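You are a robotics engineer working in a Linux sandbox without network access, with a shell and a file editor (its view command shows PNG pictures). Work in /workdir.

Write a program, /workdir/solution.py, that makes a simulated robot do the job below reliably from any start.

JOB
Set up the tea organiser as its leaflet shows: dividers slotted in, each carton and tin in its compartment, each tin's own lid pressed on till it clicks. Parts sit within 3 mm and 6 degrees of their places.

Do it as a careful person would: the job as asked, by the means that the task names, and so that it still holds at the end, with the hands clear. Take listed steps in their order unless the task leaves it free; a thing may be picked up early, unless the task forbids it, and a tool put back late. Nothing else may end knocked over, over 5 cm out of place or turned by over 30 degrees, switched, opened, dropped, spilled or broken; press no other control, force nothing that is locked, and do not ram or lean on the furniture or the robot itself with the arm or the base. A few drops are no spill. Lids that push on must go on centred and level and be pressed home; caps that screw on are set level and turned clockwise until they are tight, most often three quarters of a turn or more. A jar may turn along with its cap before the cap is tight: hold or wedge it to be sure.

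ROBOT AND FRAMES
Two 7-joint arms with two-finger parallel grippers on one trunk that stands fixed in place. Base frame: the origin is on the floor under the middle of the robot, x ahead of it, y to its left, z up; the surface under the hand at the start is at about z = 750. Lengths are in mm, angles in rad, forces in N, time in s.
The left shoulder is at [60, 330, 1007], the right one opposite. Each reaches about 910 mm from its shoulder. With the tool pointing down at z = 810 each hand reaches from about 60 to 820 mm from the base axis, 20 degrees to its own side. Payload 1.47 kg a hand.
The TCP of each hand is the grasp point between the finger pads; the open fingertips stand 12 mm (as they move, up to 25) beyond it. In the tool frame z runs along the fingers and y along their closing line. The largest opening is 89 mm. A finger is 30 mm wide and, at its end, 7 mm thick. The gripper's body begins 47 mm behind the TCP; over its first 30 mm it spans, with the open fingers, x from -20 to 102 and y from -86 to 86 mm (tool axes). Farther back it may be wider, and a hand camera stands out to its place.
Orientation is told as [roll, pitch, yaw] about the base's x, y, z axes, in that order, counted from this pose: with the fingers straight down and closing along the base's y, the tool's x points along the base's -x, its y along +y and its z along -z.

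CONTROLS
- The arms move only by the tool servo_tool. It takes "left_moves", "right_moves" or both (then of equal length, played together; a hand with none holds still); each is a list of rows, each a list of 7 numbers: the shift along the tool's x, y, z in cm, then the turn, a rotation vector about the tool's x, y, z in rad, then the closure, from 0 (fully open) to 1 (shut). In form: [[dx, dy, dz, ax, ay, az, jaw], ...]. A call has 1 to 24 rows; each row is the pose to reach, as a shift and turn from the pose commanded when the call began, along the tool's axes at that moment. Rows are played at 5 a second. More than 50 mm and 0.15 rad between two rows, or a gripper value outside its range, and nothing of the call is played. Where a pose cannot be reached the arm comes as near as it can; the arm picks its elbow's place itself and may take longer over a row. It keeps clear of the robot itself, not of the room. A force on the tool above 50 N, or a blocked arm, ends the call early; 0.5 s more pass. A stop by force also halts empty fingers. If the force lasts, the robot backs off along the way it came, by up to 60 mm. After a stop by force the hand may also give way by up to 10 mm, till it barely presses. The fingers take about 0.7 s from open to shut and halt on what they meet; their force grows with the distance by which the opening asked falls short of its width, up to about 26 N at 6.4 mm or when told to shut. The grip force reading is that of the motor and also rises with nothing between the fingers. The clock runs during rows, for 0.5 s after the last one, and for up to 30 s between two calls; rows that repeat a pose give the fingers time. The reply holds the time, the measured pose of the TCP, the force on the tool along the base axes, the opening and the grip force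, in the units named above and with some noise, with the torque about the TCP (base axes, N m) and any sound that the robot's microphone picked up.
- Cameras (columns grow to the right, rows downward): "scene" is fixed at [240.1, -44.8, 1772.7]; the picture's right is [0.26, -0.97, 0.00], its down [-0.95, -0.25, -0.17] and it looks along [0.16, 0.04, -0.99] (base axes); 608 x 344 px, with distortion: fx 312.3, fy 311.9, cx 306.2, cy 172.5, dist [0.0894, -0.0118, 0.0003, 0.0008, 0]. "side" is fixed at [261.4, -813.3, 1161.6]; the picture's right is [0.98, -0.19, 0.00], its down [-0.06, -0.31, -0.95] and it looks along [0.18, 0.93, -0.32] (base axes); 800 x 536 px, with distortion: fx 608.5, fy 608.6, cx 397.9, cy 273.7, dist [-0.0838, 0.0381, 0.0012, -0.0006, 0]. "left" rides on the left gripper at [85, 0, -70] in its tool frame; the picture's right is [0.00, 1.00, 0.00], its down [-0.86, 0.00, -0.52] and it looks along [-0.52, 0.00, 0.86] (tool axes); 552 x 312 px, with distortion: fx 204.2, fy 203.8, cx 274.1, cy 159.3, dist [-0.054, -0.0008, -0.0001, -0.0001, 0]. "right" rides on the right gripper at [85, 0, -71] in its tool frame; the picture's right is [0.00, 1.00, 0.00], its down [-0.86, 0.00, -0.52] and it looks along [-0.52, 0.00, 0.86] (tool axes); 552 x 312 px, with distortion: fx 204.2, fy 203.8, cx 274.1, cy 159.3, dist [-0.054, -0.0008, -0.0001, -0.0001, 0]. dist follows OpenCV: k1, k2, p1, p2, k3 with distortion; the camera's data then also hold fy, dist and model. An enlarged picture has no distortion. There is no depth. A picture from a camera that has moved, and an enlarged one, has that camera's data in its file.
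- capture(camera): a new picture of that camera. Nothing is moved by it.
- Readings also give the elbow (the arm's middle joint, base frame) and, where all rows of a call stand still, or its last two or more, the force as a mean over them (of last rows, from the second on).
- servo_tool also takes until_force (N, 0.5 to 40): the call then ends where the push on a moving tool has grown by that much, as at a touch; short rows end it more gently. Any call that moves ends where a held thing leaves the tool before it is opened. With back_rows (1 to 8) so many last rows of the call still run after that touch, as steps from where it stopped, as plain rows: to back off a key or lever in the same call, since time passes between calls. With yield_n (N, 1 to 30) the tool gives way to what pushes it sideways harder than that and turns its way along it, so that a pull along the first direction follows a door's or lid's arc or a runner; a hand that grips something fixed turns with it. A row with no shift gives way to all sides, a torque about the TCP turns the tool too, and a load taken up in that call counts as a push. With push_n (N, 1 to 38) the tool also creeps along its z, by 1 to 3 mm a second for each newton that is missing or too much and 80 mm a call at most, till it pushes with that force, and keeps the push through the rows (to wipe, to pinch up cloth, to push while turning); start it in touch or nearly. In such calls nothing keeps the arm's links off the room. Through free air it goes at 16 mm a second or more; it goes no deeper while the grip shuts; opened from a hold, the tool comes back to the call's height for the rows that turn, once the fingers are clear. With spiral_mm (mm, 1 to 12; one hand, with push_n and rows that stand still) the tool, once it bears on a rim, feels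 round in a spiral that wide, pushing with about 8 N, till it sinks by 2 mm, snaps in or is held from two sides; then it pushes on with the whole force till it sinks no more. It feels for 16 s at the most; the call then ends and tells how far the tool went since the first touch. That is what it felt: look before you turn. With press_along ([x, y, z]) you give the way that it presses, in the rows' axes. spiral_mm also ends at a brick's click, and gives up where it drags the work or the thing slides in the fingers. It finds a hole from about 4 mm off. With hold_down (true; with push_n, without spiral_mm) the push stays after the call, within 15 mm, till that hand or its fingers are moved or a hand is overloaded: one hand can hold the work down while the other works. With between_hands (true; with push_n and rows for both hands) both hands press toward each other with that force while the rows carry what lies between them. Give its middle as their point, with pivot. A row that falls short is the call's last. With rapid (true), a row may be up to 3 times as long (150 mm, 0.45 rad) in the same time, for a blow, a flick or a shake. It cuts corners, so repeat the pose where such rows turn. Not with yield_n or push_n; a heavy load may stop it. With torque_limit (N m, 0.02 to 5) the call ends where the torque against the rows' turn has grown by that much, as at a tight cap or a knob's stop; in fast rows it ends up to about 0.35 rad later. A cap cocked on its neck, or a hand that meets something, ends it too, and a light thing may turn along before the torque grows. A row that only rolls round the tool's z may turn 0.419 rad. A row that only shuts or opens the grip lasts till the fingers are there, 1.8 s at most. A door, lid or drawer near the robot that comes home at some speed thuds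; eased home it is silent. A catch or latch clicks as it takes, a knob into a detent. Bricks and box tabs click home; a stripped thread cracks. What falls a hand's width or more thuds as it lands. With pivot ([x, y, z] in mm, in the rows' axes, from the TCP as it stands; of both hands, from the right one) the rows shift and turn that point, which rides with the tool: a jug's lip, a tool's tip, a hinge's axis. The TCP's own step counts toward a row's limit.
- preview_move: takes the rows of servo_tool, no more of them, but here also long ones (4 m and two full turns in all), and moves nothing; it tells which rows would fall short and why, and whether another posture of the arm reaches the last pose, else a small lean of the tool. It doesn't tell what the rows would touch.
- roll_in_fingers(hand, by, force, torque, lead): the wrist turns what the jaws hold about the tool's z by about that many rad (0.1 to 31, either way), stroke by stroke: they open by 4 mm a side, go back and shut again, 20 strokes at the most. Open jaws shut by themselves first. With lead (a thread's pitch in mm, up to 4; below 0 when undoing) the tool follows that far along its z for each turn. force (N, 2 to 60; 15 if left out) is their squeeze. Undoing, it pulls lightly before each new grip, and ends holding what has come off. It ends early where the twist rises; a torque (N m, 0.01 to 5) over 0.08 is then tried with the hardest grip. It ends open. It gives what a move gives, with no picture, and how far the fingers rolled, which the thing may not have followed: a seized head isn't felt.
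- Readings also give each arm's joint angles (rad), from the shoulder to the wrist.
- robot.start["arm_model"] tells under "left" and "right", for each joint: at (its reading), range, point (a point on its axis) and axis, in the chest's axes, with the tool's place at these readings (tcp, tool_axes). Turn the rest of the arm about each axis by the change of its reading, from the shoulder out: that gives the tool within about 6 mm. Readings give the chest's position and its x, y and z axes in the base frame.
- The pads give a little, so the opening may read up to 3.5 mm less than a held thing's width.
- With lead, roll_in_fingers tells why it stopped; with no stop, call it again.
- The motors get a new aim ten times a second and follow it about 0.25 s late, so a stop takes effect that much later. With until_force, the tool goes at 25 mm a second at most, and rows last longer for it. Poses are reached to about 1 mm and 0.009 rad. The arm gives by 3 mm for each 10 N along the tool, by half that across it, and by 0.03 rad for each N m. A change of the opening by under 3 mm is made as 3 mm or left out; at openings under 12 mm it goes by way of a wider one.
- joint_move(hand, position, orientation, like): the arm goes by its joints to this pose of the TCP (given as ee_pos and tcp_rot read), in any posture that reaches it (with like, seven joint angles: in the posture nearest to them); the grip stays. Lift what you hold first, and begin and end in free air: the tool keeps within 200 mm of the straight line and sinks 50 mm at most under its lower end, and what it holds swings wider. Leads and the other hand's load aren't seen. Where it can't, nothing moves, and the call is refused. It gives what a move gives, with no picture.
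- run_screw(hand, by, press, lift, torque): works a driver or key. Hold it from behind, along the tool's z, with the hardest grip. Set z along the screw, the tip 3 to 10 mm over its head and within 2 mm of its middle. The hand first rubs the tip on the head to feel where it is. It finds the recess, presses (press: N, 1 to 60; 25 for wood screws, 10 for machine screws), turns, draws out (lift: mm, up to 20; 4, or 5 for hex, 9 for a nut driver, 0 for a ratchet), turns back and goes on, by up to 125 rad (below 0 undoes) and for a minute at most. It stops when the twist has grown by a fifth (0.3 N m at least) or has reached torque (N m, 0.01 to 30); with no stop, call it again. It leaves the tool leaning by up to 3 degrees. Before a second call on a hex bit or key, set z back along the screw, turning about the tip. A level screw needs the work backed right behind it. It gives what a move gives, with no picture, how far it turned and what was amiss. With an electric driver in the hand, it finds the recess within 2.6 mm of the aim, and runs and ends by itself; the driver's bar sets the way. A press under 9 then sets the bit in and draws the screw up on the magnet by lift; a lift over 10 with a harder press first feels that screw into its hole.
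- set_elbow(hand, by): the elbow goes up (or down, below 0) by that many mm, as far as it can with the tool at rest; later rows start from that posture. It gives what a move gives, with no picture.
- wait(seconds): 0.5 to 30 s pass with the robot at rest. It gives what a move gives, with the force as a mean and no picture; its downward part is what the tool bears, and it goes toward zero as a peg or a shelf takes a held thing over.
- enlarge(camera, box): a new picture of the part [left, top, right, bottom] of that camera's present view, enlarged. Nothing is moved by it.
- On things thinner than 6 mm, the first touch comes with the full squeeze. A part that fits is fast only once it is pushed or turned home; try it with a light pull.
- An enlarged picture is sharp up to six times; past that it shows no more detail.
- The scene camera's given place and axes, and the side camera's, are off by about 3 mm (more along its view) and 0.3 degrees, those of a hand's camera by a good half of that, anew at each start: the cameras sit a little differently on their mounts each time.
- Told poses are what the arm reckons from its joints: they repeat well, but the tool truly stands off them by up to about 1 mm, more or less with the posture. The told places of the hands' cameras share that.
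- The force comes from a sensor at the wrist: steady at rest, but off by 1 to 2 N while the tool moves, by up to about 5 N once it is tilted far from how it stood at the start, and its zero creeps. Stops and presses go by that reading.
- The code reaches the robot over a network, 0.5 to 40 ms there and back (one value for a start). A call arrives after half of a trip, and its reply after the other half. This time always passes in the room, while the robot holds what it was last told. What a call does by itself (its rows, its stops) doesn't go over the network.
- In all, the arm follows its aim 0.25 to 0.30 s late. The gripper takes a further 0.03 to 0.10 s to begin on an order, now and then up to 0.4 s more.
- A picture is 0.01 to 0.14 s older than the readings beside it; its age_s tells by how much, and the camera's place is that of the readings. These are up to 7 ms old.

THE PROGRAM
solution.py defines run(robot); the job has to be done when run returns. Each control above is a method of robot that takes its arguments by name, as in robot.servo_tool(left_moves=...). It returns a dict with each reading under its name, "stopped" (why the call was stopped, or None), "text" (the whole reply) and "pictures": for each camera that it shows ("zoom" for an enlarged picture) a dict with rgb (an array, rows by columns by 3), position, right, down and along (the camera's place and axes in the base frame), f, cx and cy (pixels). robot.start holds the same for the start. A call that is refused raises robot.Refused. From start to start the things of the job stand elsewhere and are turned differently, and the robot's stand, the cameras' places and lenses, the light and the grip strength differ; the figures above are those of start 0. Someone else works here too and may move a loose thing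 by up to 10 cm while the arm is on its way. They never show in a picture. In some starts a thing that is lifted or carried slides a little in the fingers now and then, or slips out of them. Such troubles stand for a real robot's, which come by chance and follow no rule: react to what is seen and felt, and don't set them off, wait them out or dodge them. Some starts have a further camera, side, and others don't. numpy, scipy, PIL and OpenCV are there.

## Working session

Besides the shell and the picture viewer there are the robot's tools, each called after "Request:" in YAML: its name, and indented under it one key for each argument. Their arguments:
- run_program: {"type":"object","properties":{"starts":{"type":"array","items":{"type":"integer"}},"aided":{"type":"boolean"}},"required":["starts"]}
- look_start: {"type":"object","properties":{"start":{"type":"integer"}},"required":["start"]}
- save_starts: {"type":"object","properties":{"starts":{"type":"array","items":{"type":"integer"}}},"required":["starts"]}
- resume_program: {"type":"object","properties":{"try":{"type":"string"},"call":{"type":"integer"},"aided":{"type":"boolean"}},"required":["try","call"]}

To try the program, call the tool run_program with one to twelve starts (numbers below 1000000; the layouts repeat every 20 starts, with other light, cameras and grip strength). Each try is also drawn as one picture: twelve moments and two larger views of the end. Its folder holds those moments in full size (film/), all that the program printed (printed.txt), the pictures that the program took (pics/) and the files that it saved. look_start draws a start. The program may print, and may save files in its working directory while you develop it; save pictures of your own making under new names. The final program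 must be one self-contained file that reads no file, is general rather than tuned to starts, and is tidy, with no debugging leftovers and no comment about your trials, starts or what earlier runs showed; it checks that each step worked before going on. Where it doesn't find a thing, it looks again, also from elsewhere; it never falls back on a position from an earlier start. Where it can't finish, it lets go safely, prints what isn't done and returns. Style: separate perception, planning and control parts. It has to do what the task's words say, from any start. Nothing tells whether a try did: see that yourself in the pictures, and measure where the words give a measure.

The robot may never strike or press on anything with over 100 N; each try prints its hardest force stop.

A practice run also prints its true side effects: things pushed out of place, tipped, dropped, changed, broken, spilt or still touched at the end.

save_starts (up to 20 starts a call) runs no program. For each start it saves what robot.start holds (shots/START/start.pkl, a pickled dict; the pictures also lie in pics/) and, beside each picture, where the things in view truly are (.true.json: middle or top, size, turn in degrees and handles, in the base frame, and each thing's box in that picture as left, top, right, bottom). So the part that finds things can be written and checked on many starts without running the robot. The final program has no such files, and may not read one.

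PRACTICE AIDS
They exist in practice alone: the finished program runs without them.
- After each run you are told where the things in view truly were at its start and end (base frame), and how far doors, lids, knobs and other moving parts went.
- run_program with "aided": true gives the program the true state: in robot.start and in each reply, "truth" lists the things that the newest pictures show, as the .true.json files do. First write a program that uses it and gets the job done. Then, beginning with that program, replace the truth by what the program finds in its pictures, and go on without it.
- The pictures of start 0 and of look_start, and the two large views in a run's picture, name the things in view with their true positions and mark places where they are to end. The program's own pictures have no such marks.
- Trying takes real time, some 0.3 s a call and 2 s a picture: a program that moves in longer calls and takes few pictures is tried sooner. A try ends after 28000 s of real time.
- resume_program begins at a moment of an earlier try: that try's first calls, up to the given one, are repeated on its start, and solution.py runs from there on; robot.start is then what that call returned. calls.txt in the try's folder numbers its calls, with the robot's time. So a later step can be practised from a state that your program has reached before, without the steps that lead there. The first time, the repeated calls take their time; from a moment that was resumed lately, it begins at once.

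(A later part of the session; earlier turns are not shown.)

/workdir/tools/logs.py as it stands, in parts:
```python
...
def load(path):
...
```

View /workdir/runs/030_start25/film.png

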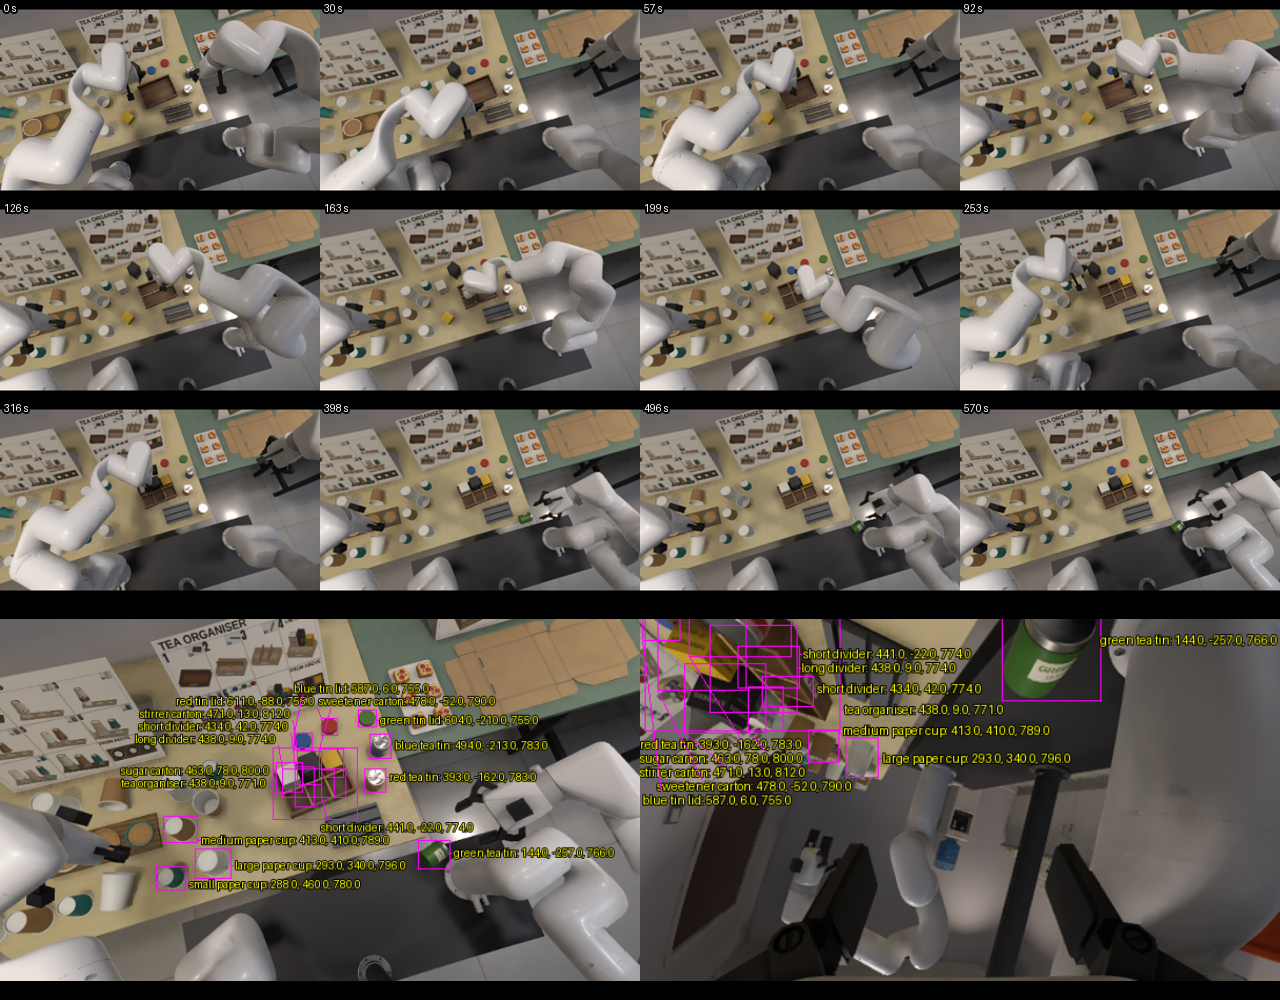

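```bash
cd /workdir && awk '$1>=243 && $1<=352' runs/030_start25/trace.txt | sed -e 's/np\.[a-z0-9]*//g; s/  */ /g; s/\[ /[/g' | grep -vE "watch|locate_held|sight|misfit|look_|MOVE FAILED|^[0-9]+ t[0-9]+ (take|rescue|put|let_go|set_down|put_aside)" | sed -E 's/F (\[[^]]*\]) \[[^]]*\]/F\1/; s/the commanded pose.*//' | awk '{k=$0; sub(/^[0-9]+ t[0-9]+ /,"",k); k=substr(k,1,40); if(k!=p) print; p=k}' | cut -c1-175; python3 - <<'E'
import pickle
t=pickle.load(open('/workdir/runs/030_start25/texts.pkl','rb'))
for k in (224,343): print(k,t[k].split('chest axes')[1][50:700])
E
```

```text
243 t0 REFIND green tin(205.9 -174.9 776.1|92.3 t90.0) True in None 5s err [-0.8 0.1 0.1] true [208.0, -208.0, 776.0] 3.0 90
243 t0 plan_rescue green tin(205.9 -174.9 776.1|92.3 t90.0) -> plan R w52 gap 5.0 grip(3.7 14.0 47.4|-105.0 t135.0) dir[-0.18 -0.68 -0.71]
244 t388 j r 0 [214.3, -254.2, 948.8] [-0.167, 0.777, -1.647] w 88.8 F[-0.4, -0.4, 0.4] q [-2.6 1.6 2.1 -1.2] 
245 t389 s r 2 [214.4, -254.3, 948.8] [-0.167, 0.777, -1.647] w 62.2 F[-0.4, -0.4, 0.1] q [-2.6 1.6 2.1 -1.2] 
246 t392 s r 4 {'until_force': 4.0} [214.2, -253.5, 916.6] [-0.169, 0.778, -1.649] w 62.2 F[-0.5, -0.2, 0.5] q [-3. 1.1 2.4 -1.7] OUT 
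247 t393 s r 4 [221.7, -301.0, 869.3] [-0.168, 0.778, -1.649] w 62.2 F[-0.6, -0.4, 0.6] q [-3. 0.8 2.3 -2. ] 
248 t394 s r 3 {'until_force': 4.0} [221.7, -300.8, 869.4] [-0.168, 0.778, -1.648] w 62.2 F[-0.5, -0.3, 0.3] q [-3. 0.8 2.3 -2. ] OUT 
249 t395 s r 2 [221.7, -300.8, 869.4] [-0.168, 0.778, -1.648] w 0.0 F[-0.4, -0.1, 0.5] q [-3. 0.8 2.3 -2. ] 
251 t398 s r 3 [214.4, -253.2, 916.2] [-0.167, 0.776, -1.647] w 62.2 F[-0.4, -0.4, 0.3] q [-3. 1.1 2.5 -1.7] 
252 t399 s r 2 [214.6, -253.3, 948.8] [-0.167, 0.776, -1.647] w 62.2 F[-0.3, -0.4, 0.3] q [-2.9 1.2 2.4 -1.6] 
254 t403 j r 0 [212.2, -118.8, 968.8] [-0.004, 0.005, -0.098] w 88.8 F[-0.2, -0.2, 0.6] q [-0.9 1.3 2.3 -1.2] 
256 t406 j r 0 [260.1, -163.6, 969.0] [0.005, -0.002, -2.451] w 88.8 F[-0.5, -0.2, 0.6] q [-1.6 1. 2.5 0.6] 
258 t409 j r 0 [295.9, -219.5, 969.3] [0.002, -0.002, 1.475] w 88.8 F[-0.6, -0.1, 0.9] q [-1.9 1. 2.5 2.6] 
259 t0 REFIND green tin(205.4 -175.5 776.1|92.9 t90.0) True in None 5s err [-1. -0.4 0.1] true [208.0, -208.0, 776.0] 3.0 90
259 t0 plan_rescue green tin(205.4 -175.5 776.1|92.9 t90.0) -> plan R w52 gap 5.0 grip(7.1 12.3 47.2|60.0 t135.0) dir[-0.35 -0.61 -0.71]
260 t415 j r 0 [225.6, -253.7, 961.2] [0.51, -0.719, 1.269] w 88.8 F[-0.3, -0.6, 0.5] q [-2.4 1.3 2.1 2.1] 
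261 t417 s r 2 [226.5, -253.5, 960.7] [0.51, -0.719, 1.27] w 62.2 F[-0.3, -0.3, 0.3] q [-2.4 1.3 2.1 2.1] 
262 t423 s r 4 {'until_force': 4.0} [226.0, -253.3, 818.9] [0.51, -0.721, 1.269] w 62.2 F[-0.3, -0.5, 0.4] q [-2.3 1.1 1.6 1.8] 
263 t426 s r 2 {'until_force': 4.0} [212.7, -222.4, 789.9] [0.51, -0.721, 1.27] w 62.2 F[-0.5, -0.2, 0.7] q [-2.3 1.6 1.2 2.2] 
264 t428 s r 2 [212.9, -222.3, 790.0] [0.508, -0.719, 1.27] w 51.4 F[-0.2, -0.2, 0.4] q [-2.3 1.6 1.2 2.2] 
264 t428 plan_set_down green tinNone -> (294.9 -187.7 797.2|120.0 t135.0)
265 t430 s r 24 [212.9, -222.1, 855.1] [0.508, -0.714, 1.269] w 21.1 F[-0.3, 0.0, 0.4] q [-2.3 1.9 1.5 2.4] stopped in row 6 (right hand): the held thing left the tool; 
266 t431 s r 2 [213.0, -222.2, 854.9] [0.508, -0.714, 1.269] w 56.2 F[-0.4, -0.2, 0.4] q [-2.3 1.9 1.5 2.4] 
267 t433 s r 4 [212.7, -222.2, 960.9] [0.508, -0.712, 1.268] w 56.2 F[-0.2, -0.5, 0.4] q [-2.1 1.7 2. 2.5] 
268 t434 s r 2 [212.6, -222.2, 960.9] [0.508, -0.712, 1.267] w 88.4 F[-0.4, -0.2, 0.2] q [-2.1 1.7 2. 2.5] 
269 t436 j r 0 [295.7, -220.2, 969.5] [-0.002, -0.002, 1.479] w 88.4 F[-0.5, -0.6, 0.7] q [-1.9 1. 2.5 2.6] 
271 t438 j r 0 [260.3, -164.2, 968.9] [0.0, 0.0, -2.45] w 88.4 F[-0.8, -0.5, 0.1] q [-1.2 1.3 2.3 0.8] 
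273 t442 j r 0 [212.0, -118.8, 969.4] [0.0, 0.0, -0.092] w 88.4 F[-0.6, -0.4, 0.6] q [-0.9 1.3 2.3 -1.2] 
274 t0 REFIND green tin(133.1 -226.6 776.0|-72.2 t90.0) True in None 4s err [-0.8 -0. 10. ] true [144.0, -258.0, 766.0] -162.0 90
274 t0 plan_rescue green tin(133.1 -226.6 776.0|-72.2 t90.0) -> plan R w52 gap 5.0 grip(-14.0 -3.7 47.4|15.0 t135.0) dir[0.68 0.18 -0.71]
274 t0 SETBACK refused joint_move [159.1472376918327, -301.4961086581344, 949.0] it found no way there; nothing moved
275 t450 s r 18 [174.5, -246.6, 949.0] [-0.031, 0.551, -0.785] w 88.4 F[-0.5, -0.4, 0.5] q [-2.5 1.1 2.6 -1.9] OUT 
276 t451 s r 2 [174.6, -246.5, 949.1] [-0.032, 0.55, -0.786] w 61.4 F[-0.5, -0.4, 0.3] q [-2.5 1.1 2.6 -1.9] 
277 t457 s r 4 {'until_force': 4.0} [174.5, -246.7, 822.2] [-0.031, 0.552, -0.785] w 61.4 F[-0.5, -0.3, 0.5] q [-2.7 0.7 2.7 -2.3] 
278 t458 s r 7 [173.4, -250.7, 822.2] [-0.028, 0.573, -0.836] w 61.4 F[-0.3, -0.3, 0.6] q [-2.8 0.7 2.7 -2.3] OUT 
279 t459 s r 6 [173.4, -250.7, 822.2] [-0.028, 0.573, -0.834] w 61.4 F[-0.4, -0.6, 0.1] q [-2.8 0.7 2.7 -2.3] OUT 
288 t466 s r 5 [173.2, -250.1, 948.6] [-0.028, 0.571, -0.834] w 61.4 F[-0.7, -0.1, 0.3] q [-2.6 1.1 2.6 -1.9] 
289 t468 s r 2 [173.2, -250.1, 948.6] [-0.028, 0.571, -0.834] w 88.4 F[-0.6, 0.0, 0.4] q [-2.6 1.1 2.6 -1.9] 
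290 t470 j r 0 [158.5, -89.0, 968.7] [-0.002, -0.002, 0.139] w 88.4 F[-0.4, -0.7, 0.3] q [-0.9 1.2 2.4 -1.4] 
292 t473 j r 0 [256.6, -160.1, 968.6] [0.004, -0.002, -2.433] w 88.4 F[-0.6, 0.0, 0.7] q [-1.6 0.9 2.5 0.5] 
294 t477 j r 0 [312.0, -267.9, 969.0] [0.004, -0.002, 1.286] w 88.4 F[-0.4, 0.0, 0.2] q [-2. 1. 2.5 2.7] 
295 t0 REFIND green tin(132.9 -226.5 776.0|-71.6 t90.0) True in None 6s err [-0.7 -0.8 10. ] true [144.0, -257.0, 766.0] -162.0 90
295 t0 plan_rescue green tin(132.9 -226.5 776.0|-71.6 t90.0) -> plan R w52 gap 5.0 grip(-14.0 -3.7 47.4|-165.0 t135.0) dir[0.68 0.18 -0.71]
295 t0 SETBACK refused joint_move [159.67766212080366, -301.16994803903447, 956.1312273605573] it found no way there; nothing moved
296 t486 s r 15 [212.1, -289.6, 949.0] [0.026, -0.513, 1.657] w 88.4 F[-0.6, -0.3, 0.6] q [-2.7 1.4 2.4 1.8] OUT 
297 t488 s r 2 [212.3, -289.6, 949.1] [0.026, -0.513, 1.654] w 61.4 F[-0.3, -0.1, 0.6] q [-2.7 1.4 2.4 1.8] 
298 t491 s r 4 {'until_force': 4.0} [212.4, -288.9, 894.8] [0.03, -0.515, 1.654] w 61.4 F[-0.4, -0.2, 0.4] q [-3. 1.2 2.5 1.5] OUT 
299 t492 s r 5 [210.2, -291.2, 894.6] [0.035, -0.527, 1.661] w 61.4 F[-0.4, 0.0, 0.6] q [-3. 1.2 2.5 1.4] OUT 
300 t493 s r 5 [210.2, -291.2, 894.5] [0.035, -0.525, 1.66] w 61.4 F[-0.3, 0.1, 0.7] q [-3. 1.2 2.5 1.4] OUT 
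305 t496 s r 5 [210.2, -291.1, 894.5] [0.035, -0.525, 1.66] w 61.4 F[-0.3, 0.1, 0.6] q [-3. 1.2 2.5 1.4] OUT 
306 t497 s r 5 [210.2, -291.2, 894.5] [0.035, -0.525, 1.66] w 61.4 F[-0.4, 0.2, 0.5] q [-3. 1.2 2.5 1.4] OUT 
309 t500 s r 3 [209.6, -290.7, 948.9] [0.035, -0.525, 1.662] w 61.4 F[-0.1, -0.2, 0.6] q [-2.8 1.4 2.5 1.7] 
310 t501 s r 2 [209.6, -290.7, 948.9] [0.035, -0.525, 1.662] w 88.4 F[-0.3, 0.1, 0.2] q [-2.8 1.4 2.5 1.7] 
311 t503 j r 0 [312.6, -266.9, 968.9] [-0.002, 0.003, 1.285] w 88.4 F[-0.7, -0.3, 0.4] q [-2. 1. 2.5 2.7] 
313 t506 j r 0 [256.0, -159.8, 969.3] [0.002, 0.0, -2.43] w 88.4 F[-0.2, -0.2, 0.6] q [-1.2 1.3 2.3 0.8] 
315 t509 j r 0 [158.1, -89.1, 969.5] [-0.002, 0.0, 0.145] w 88.4 F[-0.1, -0.1, 0.9] q [-0.9 1.2 2.4 -1.4] 
316 t0 REFIND green tin(133.2 -226.7 776.0|-71.5 t90.0) True in None 4s err [-0.4 -1. 10. ] true [144.0, -257.0, 766.0] -162.0 90
316 t0 plan_rescue green tin(133.2 -226.7 776.0|-71.5 t90.0) -> plan R w52 gap 5.0 grip(-3.2 -0.9 64.6|15.0 t135.0) dir[0.68 0.18 -0.71]
316 t0 SETBACK refused joint_move [165.04339892216257, -317.7969595274652, 949.0] it found no way there; nothing moved
317 t518 s r 21 [162.3, -236.0, 948.8] [-0.03, 0.506, -0.529] w 88.4 F[-0.1, -0.3, 0.9] q [-2.3 1.1 2.6 -2. ] OUT 
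318 t519 s r 2 [162.4, -236.0, 948.8] [-0.03, 0.506, -0.529] w 61.4 F[-0.2, -0.2, 0.7] q [-2.3 1.1 2.6 -2. ] 
319 t526 s r 4 {'until_force': 4.0} [163.2, -235.9, 815.6] [-0.033, 0.505, -0.528] w 61.4 F[-0.2, -0.6, 2.4] q [-2.5 0.7 2.7 -2.3] stopped in row 4 (right hand): the force on 
320 t527 s r 5 [162.1, -236.5, 948.5] [-0.03, 0.503, -0.527] w 61.4 F[-0.3, -0.3, 0.1] q [-2.4 1.1 2.7 -2. ] 
321 t529 s r 2 [162.1, -236.5, 948.5] [-0.03, 0.505, -0.527] w 88.4 F[-0.1, 0.0, 0.4] q [-2.4 1.1 2.7 -2. ] 
322 t531 j r 0 [159.3, -89.5, 968.8] [0.0, 0.0, 0.136] w 88.4 F[-0.5, -0.4, 0.5] q [-0.9 1.2 2.4 -1.4] 
324 t534 j r 0 [257.3, -160.0, 968.6] [0.0, -0.002, -2.431] w 88.4 F[-0.5, -0.2, 0.7] q [-1.6 1. 2.5 0.5] 
326 t537 j r 0 [312.7, -267.8, 969.4] [0.002, -0.003, 1.284] w 88.4 F[-0.3, 0.0, 0.5] q [-2. 1. 2.5 2.7] 
327 t0 REFIND green tin(132.7 -226.5 776.0|-71.6 t90.0) True in None 4s err [-0.8 -0.8 10. ] true [144.0, -257.0, 766.0] -162.0 90
327 t0 plan_rescue green tin(132.7 -226.5 776.0|-71.6 t90.0) -> plan R w52 gap 5.0 grip(-8.0 -2.1 69.6|-165.0 t135.0) dir[0.68 0.18 -0.71]
327 t0 SETBACK refused joint_move [166.25018576743977, -322.25673277643466, 956.1098711601326] it found no way there; nothing moved
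328 t544 s r 17 [234.8, -296.4, 949.3] [0.026, -0.419, 1.632] w 88.4 F[-0.1, -0.4, 0.5] q [-2.3 1.7 2.3 2.2] OUT 
329 t546 s r 2 [234.6, -296.6, 949.1] [0.026, -0.419, 1.632] w 61.4 F[-0.1, 0.1, 0.2] q [-2.3 1.7 2.3 2.2] 
330 t550 s r 4 {'until_force': 4.0} [234.6, -296.7, 882.3] [0.019, -0.421, 1.634] w 61.4 F[-0.1, 0.0, 0.5] q [-2.8 1.2 2.5 1.6] OUT 
331 t551 s r 5 [176.7, -326.1, 876.8] [0.085, -0.7, 1.757] w 61.4 F[-0.2, 0.3, 0.3] q [-3. 1.1 2.2 1.1] OUT 
332 t552 s r 3 [176.4, -326.5, 875.9] [0.089, -0.698, 1.756] w 61.4 F[-0.4, -0.1, 0.4] q [-3. 1.1 2.2 1.1] OUT 
341 t559 s r 3 [176.6, -327.0, 913.5] [0.084, -0.7, 1.76] w 61.4 F[-0.3, 0.1, 0.1] q [-3. 1.2 2.2 1.3] OUT 
342 t560 s r 2 [177.7, -325.6, 911.6] [0.074, -0.707, 1.768] w 86.6 F[7.4, 3.3, -6.7] q [-3. 1.2 2.2 1.3] 
343 t562 s r 2 [179.2, -323.3, 917.4] [0.019, -0.74, 1.828] w 85.8 F[8.9, -2.9, -6.9] q [-2.9 1.3 2.2 1.3] stopped in row 2 (right hand): the force on the tool passed its limi
344 t562 s r 2 [180.1, -319.9, 923.9] [-0.052, -0.763, 1.916] w 82.1 F[2.3, -7.3, -4.9] q [-2.9 1.3 2.1 1.3] stopped in row 2 (right hand): the force on the tool passed its li
345 t563 s r 2 [181.8, -315.1, 931.6] [-0.171, -0.806, 2.038] w 87.7 F[4.7, -0.3, -8.8] q [-2.9 1.4 2.1 1.2] stopped in row 2 (right hand): the force on the tool passed its li
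346 t564 s r 2 [183.2, -310.7, 942.0] [-0.236, -0.822, 2.101] w 84.0 F[16.8, 0.7, -34.7] q [-2.9 1.4 2.1 1.2] 
347 t565 s r 2 [183.2, -310.7, 942.2] [-0.237, -0.822, 2.103] w 84.0 F[16.7, 0.5, -34.4] q [-2.9 1.4 2.1 1.2] 
348 t566 s r 2 [183.5, -310.2, 942.2] [-0.305, -0.836, 2.176] w 87.7 F[4.4, -0.3, -9.8] q [-2.8 1.4 2.1 1.2] stopped in row 2 (right hand): the force on the tool passed its li
349 t567 s r 2 [183.8, -307.6, 946.8] [-0.321, -0.836, 2.191] w 85.8 F[7.0, 0.9, -19.5] q [-2.8 1.4 2.1 1.2] 
350 t568 s r 2 [183.9, -307.7, 946.9] [-0.323, -0.836, 2.191] w 85.8 F[7.0, 0.7, -19.3] q [-2.8 1.4 2.1 1.2] 
351 t569 s r 2 [184.6, -306.0, 952.8] [-0.438, -0.85, 2.304] w 87.7 F[3.6, 0.1, -8.6] q [-2.8 1.5 2. 1.1] stopped in row 2 (right hand): the force on the tool passed its limit
352 t570 s r 2 [184.6, -305.1, 952.4] [-0.422, -0.853, 2.288] w 87.3 F[2.9, 3.9, -3.5] q [-2.8 1.4 2. 1.2] stopped in row 1 (right hand): the arm was blocked (arm near the rob
352 t570 stand_back -> None
224 0.0, 1.0]]
343 0.0, 1.0]]
stops so far: 1, the hardest at 56 N
stopped in row 2 (right hand): the force on the tool passed its limit at 56 N (the readings are from after the stop); the commanded pose is now the measured one
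```

```bash
cd /workdir && awk '$1>=158 && $1<=188' runs/030_start28/trace.txt | sed -e 's/np\.[a-z0-9]*//g; s/  */ /g; s/\[ /[/g' | grep -vE "watch|locate_held|look_|MOVE FAILED" | sed -E 's/F (\[[^]]*\]) \[[^]]*\]/F\1/; s/the commanded pose.*//' | cut -c1-160 | head -42; echo; grep -c OUT runs/0{28,29,30}*/trace.txt | grep -v ":0"; grep -h "refused" runs/0{28,29,30}*/trace.txt | cut -c1-120
```

```text
158 t233 j l 0 [402.3, 31.5, 969.2] [-0.005, 0.002, 0.321] w 88.8 F[-0.3, -0.2, -0.3] q [-1. 0.2 1.8 -1.9] 
159 t0 sight organiser(448.2 51.8 750.0|-89.0 t0.0) -> True
159 t0 sight long divider(448.2 51.8 756.0|91.0 t0.0) -> True
159 t0 sight left short divider(447.7 84.2 756.0|-179.0 t0.0) -> True
159 t0 sight right short divider(448.8 19.3 756.0|-179.0 t0.0) -> True
159 t0 inspect -> None
159 t0 plan_move sweetener carton(240.1 268.9 750.0|-3.3 t0.0) -> plan R w52 gap 5.0 grip(0.0 0.0 66.8|-0.0 t180.0) dir[0. 0. -1.]
160 t238 j l 0 [339.5, 470.0, 1059.6] [0.002, 0.003, 1.508] w 88.8 F[0.1, -0.4, -0.3] q [-0.2 -0.6 -0.2 -2. ] 
161 t244 j r 0 [239.9, 268.9, 948.5] [0.002, 0.003, -0.061] w 88.8 F[0.1, 0.0, -0.5] q [1.1 0.6 0.3 -1.7] 
162 t0 sight sweetener carton(242.2 268.3 750.0|-3.3 t0.0) -> True
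163 t246 s r 2 [240.0, 268.8, 948.6] [0.002, 0.003, -0.061] w 62.0 F[0.2, 0.0, -0.5] q [1.1 0.6 0.3 -1.7] 
164 t247 s r 3 {'until_force': 4.0} [240.8, 268.3, 935.9] [0.002, 0.003, -0.061] w 62.0 F[-0.1, -0.2, -0.1] q [1.1 0.6 0.3 -1.7] OUT 
165 t0 sight sweetener carton(242.2 268.0 750.0|-3.3 t0.0) -> True
165 t0 misfit [-1.77 -0.42 0. 2. -3. -3.08]
166 t248 s r 3 [242.5, 268.6, 936.0] [0.002, 0.003, -0.061] w 62.0 F[-0.1, -0.2, -0.4] q [1.1 0.6 0.3 -1.7] 
166 t248 misfit [-0.09 -0.82 0. 2. -3. -3.08]
167 t249 s r 3 [242.3, 267.7, 935.6] [0.002, 0.003, -0.061] w 62.0 F[-0.3, -0.3, -0.5] q [1.1 0.6 0.3 -1.7] 
167 t249 misfit [-0.24 0.09 0. 2. -3. -3.08]
168 t250 s r 3 {'until_force': 4.0} [242.2, 268.0, 926.9] [0.0, 0.003, -0.061] w 62.0 F[0.3, -0.3, 0.2] q [1.1 0.6 0.3 -1.7] OUT 
169 t251 s r 2 [242.3, 267.9, 926.8] [0.0, 0.003, -0.061] w 0.0 F[0.2, -0.1, 0.0] q [1.1 0.6 0.3 -1.7] 
170 t253 s r 2 [242.3, 267.9, 926.8] [0.0, 0.003, -0.061] w 62.4 F[0.3, 0.0, -0.1] q [1.1 0.6 0.3 -1.7] 
171 t254 s r 2 [240.6, 268.2, 936.2] [0.002, 0.003, -0.061] w 62.4 F[0.5, -0.2, -0.5] q [1.1 0.6 0.3 -1.7] 
171 t254 take right sweetener carton(242.2 268.0 750.0|-3.3 t0.0) SETBACK the fingers did not close on it
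171 t254 bring_home sweetener carton(242.2 268.0 750.0|-3.3 t0.0) SETBACK the fingers did not close on it
172 t254 s r 2 [240.7, 267.7, 948.9] [0.0, 0.003, -0.061] w 62.4 F[-0.2, 0.0, -0.6] q [1.1 0.6 0.3 -1.7] 
173 t258 j r 0 [340.5, -470.2, 1060.2] [0.001, 0.002, -1.803] w 62.4 F[-0.1, -0.2, -0.2] q [-0.3 -0.6 -0.1 -1.7] 
174 t258 s l 2 [340.0, 469.9, 1059.6] [0.003, 0.002, 1.506] w 88.8 F[0.1, -0.4, -0.2] q [-0.2 -0.6 -0.2 -2. ] 
175 t262 j l 0 [277.5, 187.7, 968.6] [0.0, 0.002, 0.461] w 88.8 F[-0.1, -0.3, -0.4] q [-1.4 1.2 2.4 -1.3] 
177 t265 j l 0 [306.8, 246.2, 969.6] [-0.002, -0.002, 2.813] w 88.8 F[-0.2, -0.3, -0.1] q [-2. 0.9 2.5 0.5] 
179 t268 j l 0 [319.0, 310.6, 969.1] [0.002, -0.003, -1.117] w 88.8 F[-0.2, -0.2, -0.4] q [-2.3 1. 2.5 2.6] 
180 t0 sight organiser(448.5 51.2 750.0|-89.2 t0.0) -> True
180 t0 REFIND sweetener carton(240.9 268.0 750.0|176.6 t0.0) True in None 5s err [-0.1 -0. 0. ] true [241.0, 268.0, 784.0] -3.0 0
180 t0 sight stirrer carton(329.8 232.2 750.0|35.9 t0.0) -> True
180 t0 plan_move sweetener carton(240.9 268.0 750.0|176.6 t0.0) -> plan R w52 gap 5.0 grip(0.0 0.0 66.8|-0.0 t180.0) dir[0. 0. -1.]
181 t279 j l 0 [340.0, 469.8, 1060.2] [0.002, 0.0, -0.578] w 88.8 F[0.0, -0.4, -0.3] q [-0.4 -0.6 -0. 2.1] 
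182 t284 j r 0 [241.2, 267.9, 949.1] [0.003, -0.002, 3.082] w 62.4 F[-0.2, 0.2, -0.4] q [1.1 0.6 0.2 1.4] 
183 t0 sight sweetener carton(241.1 268.1 750.0|176.6 t0.0) -> True
184 t285 s r 2 [241.2, 267.8, 949.0] [0.003, -0.002, 3.082] w 62.4 F[-0.4, 0.3, -0.3] q [1.1 0.6 0.2 1.4] 
185 t290 s r 3 {'until_force': 4.0} [241.7, 267.7, 851.0] [0.001, -0.002, 3.082] w 62.4 F[-0.2, 0.5, 0.0] q [1.1 0.6 0.2 1.4] 
186 t0 sight sweetener carton(241.3 268.0 750.0|176.7 t0.0) -> True
186 t0 misfit [-0.39 -0.35 0. 1. 2. -1.52]
187 t292 s r 1 {'until_force': 4.0} [240.9, 267.9, 816.5] [0.003, -0.002, 3.082] w 62.4 F[-0.4, -0.5, 0.0] q [1.1 0.7 0.2 1.4] 

runs/028_start23/trace.txt:9
runs/030_start25/trace.txt:51
runs/030_start28/trace.txt:2
311 t517 SETBACK refused joint_move [282.98786265908467, -163.85462185588372, 970.2367372897904] it found no way there; 
355 t602 SETBACK refused joint_move [443.20737115649104, 113.64805796399438, 1043.331284728268] it found no way there; n
355 t602 SETBACK refused joint_move [437.45176849890834, 113.64805796399438, 1038.1489168180092] it found no way there; 
355 t602 SETBACK refused joint_move [450.78305322717637, 113.64805796399435, 1044.941545661518] it found no way there; n
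355 t602 SETBACK refused joint_move [435.0584543384819, 113.64805796399438, 1030.7830532271764] it found no way there; n
355 t602 SETBACK refused joint_move [458.1489168180091, 113.64805796399438, 1042.5482315010918] it found no way there; n
223 t0 SETBACK refused joint_move [203.74926160806598, -254.96910061578672, 957.1444045796154] it found no way there; no
274 t0 SETBACK refused joint_move [159.1472376918327, -301.4961086581344, 949.0] it found no way there; nothing moved
295 t0 SETBACK refused joint_move [159.67766212080366, -301.16994803903447, 956.1312273605573] it found no way there; no
316 t0 SETBACK refused joint_move [165.04339892216257, -317.7969595274652, 949.0] it found no way there; nothing moved
327 t0 SETBACK refused joint_move [166.25018576743977, -322.25673277643466, 956.1098711601326] it found no way there; no
29 t60 SETBACK refused joint_move [398.8881717675986, -66.81584811043226, 949.0] it found no way there; nothing moved
```

```bash
cd /workdir && wc -l src/*.py && cat src/a_geometry.py src/b_models.py
```

```text
   165 src/a_geometry.py
   241 src/b_models.py
   784 src/c_perception.py
   294 src/d_planning.py
   212 src/e_control.py
   401 src/f_job.py
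  2097 total
"""Sets up the tea organiser as its leaflet shows.

Order of work: long divider, short dividers, cartons, tins, lids.  Lengths are in mm, angles in
rad, forces in N.  The file has these parts: geometry, models, perception, planning, control, job.
"""
from contextlib import suppress
from dataclasses import dataclass
from functools import cached_property
from itertools import product

import cv2
import numpy as np
from scipy import ndimage
from scipy.spatial import ConvexHull
from scipy.spatial.transform import Rotation
from scipy.stats import siegelslopes

# ======================================================================================
# Geometry
# ======================================================================================

UP = np.array([0.0, 0.0, 1.0])


def turn(rotvec):
    return Rotation.from_rotvec(rotvec).as_matrix()


def wrap(angle, period=2 * np.pi):
    return (angle + period / 2) % period - period / 2


class Pose:
    """A rigid frame: origin p and axes R (as columns)."""

    def __init__(self, p=(0, 0, 0), R=np.eye(3)):
        self.p, self.R = np.array(p, float), np.array(R, float)

    @staticmethod
    def level(x, y, z, yaw=0.0):
        return Pose((x, y, z), turn(UP * yaw))

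    def __matmul__(self, other):
        if isinstance(other, Pose):
            return Pose(self.p + self.R @ other.p, self.R @ other.R)
        return np.asarray(other, float) @ self.R.T + self.p

    def inverse(self):
        return Pose(-self.R.T @ self.p, self.R.T)

    def shifted(self, by):
        return Pose(self.p + by, self.R)

    def at_height(self, z):
        return Pose((*self.p[:2], z), self.R)

    def backed(self, distance):
        """Drawn back against its own z."""
        return self.shifted(-distance * self.R[:, 2])

    def levelled(self, z):
        return Pose.level(*self.p[:2], z, self.yaw)

    def nudged(self, twist):
        """Shifted and turned along its own axes."""
        return self @ Pose(twist[:3], turn(twist[3:]))

    def twist_to(self, other):
        step = self.inverse() @ other
        return np.r_[step.p, Rotation.from_matrix(step.R).as_rotvec()]

    @property
    def yaw(self):
        return np.arctan2(-self.R[0, 1], self.R[1, 1])

    @property
    def tilt(self):
        return np.arccos(min(1.0, abs(self.R[2, 2])))


class Solid:
    """A convex body, the meet of the half spaces normal . x < offset."""

    def __init__(self, normals, offsets):
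        self.normals, self.offsets = np.array(normals, float), np.array(offsets, float)

    @staticmethod
    def box(low, high):
        return Solid(np.vstack([np.eye(3), -np.eye(3)]), np.r_[high, np.negative(low)])

    @staticmethod
    def cylinder(radius, bottom, top):
        return Solid(np.vstack([circle(1, 0, 32), UP, -UP]), np.r_[[radius] * 32, top, -bottom])

    def placed(self, pose, margin=0.0):
        normals = self.normals @ pose.R.T
        return Solid(normals, self.offsets + normals @ pose.p + margin)

    def distance(self, points):
        return (points @ self.normals.T - self.offsets).max(axis=-1)

    def entry(self, eye, points):
        """Where the sight lines from the eye (0) to the points (1) enter the body; inf if they do not."""
        start = self.normals @ eye - self.offsets
        rate = points @ self.normals.T - self.offsets - start
        crossing = -start / np.where(rate == 0, 1e-9, rate)
        enter = np.where(rate < 0, crossing, 0).max(axis=-1)
        leave = np.where(rate >= 0, crossing, 1).min(axis=-1)
        return np.where(enter < leave, enter, np.inf)


def first_hit(solids, eye, points):
    """Where the sight lines from the eye (0) to the points (1) meet the first solid; 1 if none."""
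    nearest = np.ones(points.shape[:-1])
    for solid in solids:
        nearest = np.minimum(nearest, solid.entry(eye, points))
    return nearest


def unit(vectors):
    return vectors / (np.linalg.norm(vectors, axis=-1, keepdims=True) + 1e-9)


def axes_from(first, second):
    """Right-angled axes: one along the first vector, the next toward the second."""
    third = unit(np.cross(first, second))
    return np.column_stack([unit(first), np.cross(third, unit(first)), third])


def circle(radius, z, count):
    angles = np.arange(count) * 2 * np.pi / count
    return np.c_[radius * np.cos(angles), radius * np.sin(angles), np.full(count, z)]


def line_edge(a, b, spacing=5.0):
    """Samples of a straight edge, as rows of point and tangent, keeping off its two ends."""
    a, b = np.array(a, float), np.array(b, float)
    length = np.linalg.norm(b - a)
    count = max(1, int(length / spacing))
    points = a + np.outer((np.arange(count) + 0.5) / count, b - a)
    return np.c_[points, np.tile((b - a) / length, (count, 1))]


def loop_edge(corners, spacing=5.0):
    pairs = zip(corners, np.roll(corners, -1, axis=0))
    return np.vstack([line_edge(a, b, spacing) for a, b in pairs])


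def rectangle(half_x, half_y, z):
    return np.array([(half_x, half_y, z), (-half_x, half_y, z),
                     (-half_x, -half_y, z), (half_x, -half_y, z)], float)


def circle_edge(radius, z, count=48):
    return np.c_[circle(radius, z, count), np.cross(UP, circle(1, 0, count))]


def box_edges(half_x, half_y, height, spacing=5.0):
    foot, top = rectangle(half_x, half_y, 0), rectangle(half_x, half_y, height)
    uprights = [line_edge(a, b, spacing) for a, b in zip(foot, top)]
    return np.vstack([loop_edge(foot, spacing), loop_edge(top, spacing), *uprights])


def grid(*axes):
    return np.stack(np.meshgrid(*axes, indexing='ij'), axis=-1)
from a_geometry import *
# ======================================================================================
# Models: the kit, the leaflet's plan and the hand
# ======================================================================================

TABLE = 750.0
FLOOR, RIM = 6.0, 42.0        # heights of the organiser's floor and rim
PITCH = 65.0                  # from one compartment to the next
STAND_FLOOR, STAND_PITCH = 4.0, 35.0
LID_SEAT = 59.0               # height of a lid's lower edge on its tin
LEAFLET_SLOPE = 2.0           # the leaflet's board leans back at least so far: rise over run
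LABEL_SPAN = 1.15             # a tin's label reaches so far to either side of the tin's front


@dataclass(eq=False)
class Shape:
    """A part's form.  Its origin is the middle of its underside, z is up, -y is its front."""
    kind: str
    size: tuple
    solids: list
    edges: np.ndarray
    symmetry: float           # the least turn that leaves the form as it was; 0 if it is round
    barrel: tuple = None      # radius, bottom and top of a round wall; what is above it is bare metal
    marks: np.ndarray = None  # rows of two points and a normal: unlike spots that tell up from down

    @property
    def middle(self):
        return UP * self.size[2] / 2

    def outline(self, eye):
        """The edges that a picture taken from the eye (in the part's frame) can show."""
        if self.barrel is None:
            return self.edges
        radius, bottom, top = self.barrel
        spread = np.arccos(radius / max(np.hypot(*eye[:2]), radius))
        sides = []
        for angle in np.arctan2(eye[1], eye[0]) + np.array([-spread, spread]):
            x, y = radius * np.cos(angle), radius * np.sin(angle)
            sides.append(line_edge((x, y, bottom), (x, y, top), 3.0))
        return np.vstack([self.edges, *sides])

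    @cached_property
    def points(self):
        """Points all over the part: on its edges, its tops and its outer walls."""
        spans = (np.linspace(-size / 2, size / 2, int(size / 5) + 2) for size in self.size[:2])
        spots, hull = grid(*spans, [0.0]).reshape(-1, 3), self.skin(6.0)[0]
        points = [self.edges[:, :3]]
        for solid in self.solids:
            top = spots + UP * solid.offsets[solid.normals[:, 2].argmax()]
            points += [top[solid.distance(top) < 0.1], hull[solid.distance(hull) < 1.5]]
        return np.vstack(points)

    def skin(self, spacing):
        """Points all over the part's hull, and their normals scaled by the area that each stands for."""
        size = np.array(self.size)
        counts = np.maximum(np.round(size / spacing), 1)
        points, normals = [], []
        for axis, side in product(range(3), (-1, 1)):
            spans = [(np.arange(count) + 0.5) / count - 0.5 for count in counts]
            spans[axis] = [side / 2]
            face = grid(*spans).reshape(-1, 3) * size
            points.append(face)
            area = size.prod() / size[axis] / len(face)
            normals.append(np.tile(side * area * np.eye(3)[axis], (len(face), 1)))
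        points, normals = np.vstack(points), np.vstack(normals)
        if not self.symmetry:
            outward = unit(points[:, :2])
            points[:, :2] = outward * abs(points[:, :2]).max(axis=1, keepdims=True)
            normals[:, :2] = outward * abs(normals[:, :2]).max(axis=1, keepdims=True)
        return points + self.middle, normals

    def corners(self, margin=0.0):
        length, width, height = self.size
        return np.vstack([rectangle(length / 2 + margin, width / 2 + margin, z) for z in (0, height)])


def marks_around(first, second, normal, count):
    """Marks given for the part's front, repeated at count places around it."""
    rows = np.stack(np.broadcast_arrays(first, second, normal), axis=-2).reshape(-1, 3, 3)
    return np.vstack([rows @ turn(UP * 2 * np.pi * k / count).T for k in range(count)])


def organiser_shape():
    outer, inner, half_groove, depth = np.array([103, 70.5]), np.array([95, 62.5]), 3.1, 3.7
    solids = [Solid.box((*-outer, 0), (*outer, FLOOR))]
    edges = [box_edges(*outer, RIM)]
    for quarter in range(4):
        wall = Pose.level(0, 0, 0, quarter * np.pi / 2)
        face, half = np.roll(inner, quarter)
        solids.append(Solid.box((face, -half - 8, 0), (face + 8, half + 8, RIM)).placed(wall))
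        grooves = [-PITCH / 2, PITCH / 2] if quarter % 2 else [0.0]
        stops = [-half, *(g + side * half_groove for g in grooves for side in (-1, 1)), half]
        lines = [((face, a, RIM), (face, b, RIM)) for a, b in zip(stops[::2], stops[1::2])]
        for y in stops[1:-1]:
            lines += [((face, y, RIM), (face + depth, y, RIM)), ((face, y, 18), (face, y, RIM))]
        edges += [line_edge(wall @ a, wall @ b) for a, b in lines]
    return Shape('organiser', (*2 * outer, RIM), solids, np.vstack(edges), np.pi)


def block_shape(kind, length, width, height):
    solid = Solid.box((-length / 2, -width / 2, 0), (length / 2, width / 2, height))
    edges = box_edges(length / 2, width / 2, height, 4.0)
    return Shape(kind, (length, width, height), [solid], edges, np.pi / (2 if length == width else 1))


def stand_shape():
    shape = block_shape('stand', 160.0, 96.0, 15.0)
    stops = [-48.0, *(k * STAND_PITCH + side * 3.3 for k in (-1, 0, 1) for side in (-1, 1)), 48.0]
    shape.solids = [Solid.box((-80, -48, 0), (80, 48, STAND_FLOOR)),
                    *(Solid.box((-80, a, 0), (80, b, 15)) for a, b in zip(stops[::2], stops[1::2]))]
    return shape


def carton_shape(height):
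    """The lettering near a carton's top tells its top from its bottom."""
    shape = block_shape('carton', 52.0, 52.0, height)
    letters = grid(np.arange(-20, 19, 1.5), [-26], np.array([0.81, 0.83, 0.85]) * height)
    shape.marks = marks_around(letters, letters + (1.8, 0, 0), (0, -1, 0), 4)
    return shape


def squeezed(shape, direction, width):
    """A carton as it is between fingers that close along the direction."""
    size = list(shape.size)
    size[int(np.argmax(np.abs(direction)))] = width
    return block_shape(shape.kind, *size)


def divider_shape(length, notches, notch_heights):
    shape = block_shape('divider', length, 5.0, 36.0)
    ends = [line_edge((x, -1.8, 36), (x, 1.8, 36), 0.7) for x in (-length / 2, length / 2)]
    shape.edges = np.vstack([shape.edges, *ends])
    gaps = grid(notches, [-2.5], notch_heights)
    shape.marks = marks_around(gaps, gaps + (8, 0, 0), (0, -1, 0), 2)
    return shape


def tin_shape():
    solids = [Solid.cylinder(26.0, 0, 58.5), Solid.cylinder(24.8, 58.5, 65.0)]
    rings = ((26.0, 0), (26.0, 58.5), (24.85, 64.9), (23.9, 66.0), (22.3, 66.0))
    edges = np.vstack([circle_edge(*ring) for ring in rings])
    return Shape('tin', (52.0, 52.0, 66.0), solids, edges, 0.0, (26.0, 0, 58.5))


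def lid_shape():
    edges = np.vstack([circle_edge(*ring) for ring in ((27.0, 0.3), (26.25, 9.4), (24.9, 11.2))])
    hollow = marks_around((0, -24.5, 3), (0, -15, 9.5), (0, 0.5, -0.85), 24)
    return Shape('lid', (55.0, 55.0, 11.0), [Solid.cylinder(26.2, 0, 9.6)], edges, 0.0, None, hollow)


@dataclass(eq=False)
class Part:
    name: str
    shape: Shape
    colour: str
    home: 'Part' = None       # the part that the leaflet puts it in or on
    place: Pose = None        # where, in that part's frame
    holder: 'Part' = None     # the part that it now sits in or on, if any
    pose: Pose = None         # where it was last seen, in the base frame; None while it is held
    doubted: bool = False     # whether it has to be looked for
    label_read: bool = False  # of a tin: whether its pose tells where its label faces
    closed: bool = False      # of a tin and its lid: whether they have clicked together

    @property
    def kind(self):
        return self.shape.kind

    @property
    def upright(self):
        return self.pose.R[2, 2] > np.cos(0.07)

    def at_home(self, shift, angle):
        """Whether it is upright and within the shift and the angle of its place."""
        twist = (self.home.pose @ self.place).twist_to(self.pose)
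        turned = wrap(twist[5], self.shape.symmetry) if self.shape.symmetry else twist[5] * self.label_read
        return self.upright and np.linalg.norm(twist[:3]) < shift and abs(turned) < angle

    @property
    def done(self):
        if self.kind == 'tin' and self.closed:
            return True
        finished = {'tin': self.label_read, 'lid': self.closed}.get(self.kind, True)
        return finished and not self.doubted and self.holder is self.home and self.at_home(2.0, 0.07)

    def solids(self, margin=0.0):
        return [solid.placed(self.pose, margin) for solid in self.shape.solids]


def leaflet_steps(organiser):
    """The leaflet's steps, each a list of parts.  The tins' row is the one by the name plate."""
    def cell(column, row, yaw=0.0):
        return Pose.level(column * PITCH, row * PITCH / 2, FLOOR, yaw)

    long_shape = divider_shape(196.0, [-PITCH / 2, PITCH / 2], [24, 27, 30, 33])
    short_shape = divider_shape(131.0, [0], [3, 6, 9, 12])
    long = [Part('long divider', long_shape, 'pine', organiser, cell(0, 0))]
    short = [Part(f'{name} short divider', short_shape, 'pine', organiser, cell(column, 0, np.pi / 2))
             for name, column in (('left', -0.5), ('right', 0.5))]
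    fillings = ('sweetener', 'yellow', 68.0, 1), ('sugar', 'white', 88.0, -1), ('stirrer', 'black', 112.0, 0)
    cartons = [Part(f'{name} carton', carton_shape(height), colour, organiser, cell(column, 1))
               for name, colour, height, column in fillings]
    tins = [Part(f'{colour} tin', tin_shape(), colour, organiser, cell(column, -1))
            for colour, column in (('green', 0), ('red', -1), ('blue', 1))]
    lids = [Part(f'{tin.colour} lid', lid_shape(), tin.colour, tin, Pose(UP * LID_SEAT)) for tin in tins]
    return [long, short, cartons, tins, lids]


FULL_OPENING = 89.0
POINTING_DOWN = np.diag([-1.0, 1.0, -1.0])


def tool_pose(x, y, z, yaw):
    """The tool pointing down.  At yaw 0 its camera is on the robot's side."""
    return Pose((x, y, z), turn(UP * yaw) @ POINTING_DOWN)


def fingertip(opening):
    """How far the fingertips stand beyond the TCP: the fingers swing on 55 mm links."""
    return np.sqrt(55.0 ** 2 - (opening / 2 - 9.0) ** 2) - 29.5


def hand_boxes(opening, camera=True, fingers=True):
    """The hand's bulk as boxes (low and high corner) in the tool frame."""
    pad, tip = opening / 2, fingertip(opening)
    boxes = [((-21, -52, -83), (28, 52, -47)), ((-56, -52, -200), (38, 52, -82))]
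    if camera:
        boxes += [((73, -16, -100), (111, 16, -65)), ((38, -8, -135), (75, 8, -85))]
    finger = [((-15.7, pad, tip - 40), (15.7, pad + 7, tip)),
              ((-8, pad, tip - 40), (8, pad + 13.5, tip - 9.5)),
              ((-14, pad - 4, -50), (14, pad + 17.5, tip - 39))]
    finger += [((-8, 0, -82), (8, pad + 25.5 + 8 * k, tip - 44 - 7.5 * k)) for k in range(4)]
    for (x0, y0, z0), (x1, y1, z1) in finger * fingers:
        boxes += [((x0, y0, z0), (x1, y1, z1)), ((x0, -y1, z0), (x1, -y0, z1))]
    return np.array(boxes, float)


def hand_points(opening):
    """Points all through the hand, in the tool frame."""
    blocks = [grid(*(np.linspace(low, high, int((high - low) / 9) + 2) for low, high in box.T))
              for box in hand_boxes(opening)]
    return np.vstack([block.reshape(-1, 3) for block in blocks])
```

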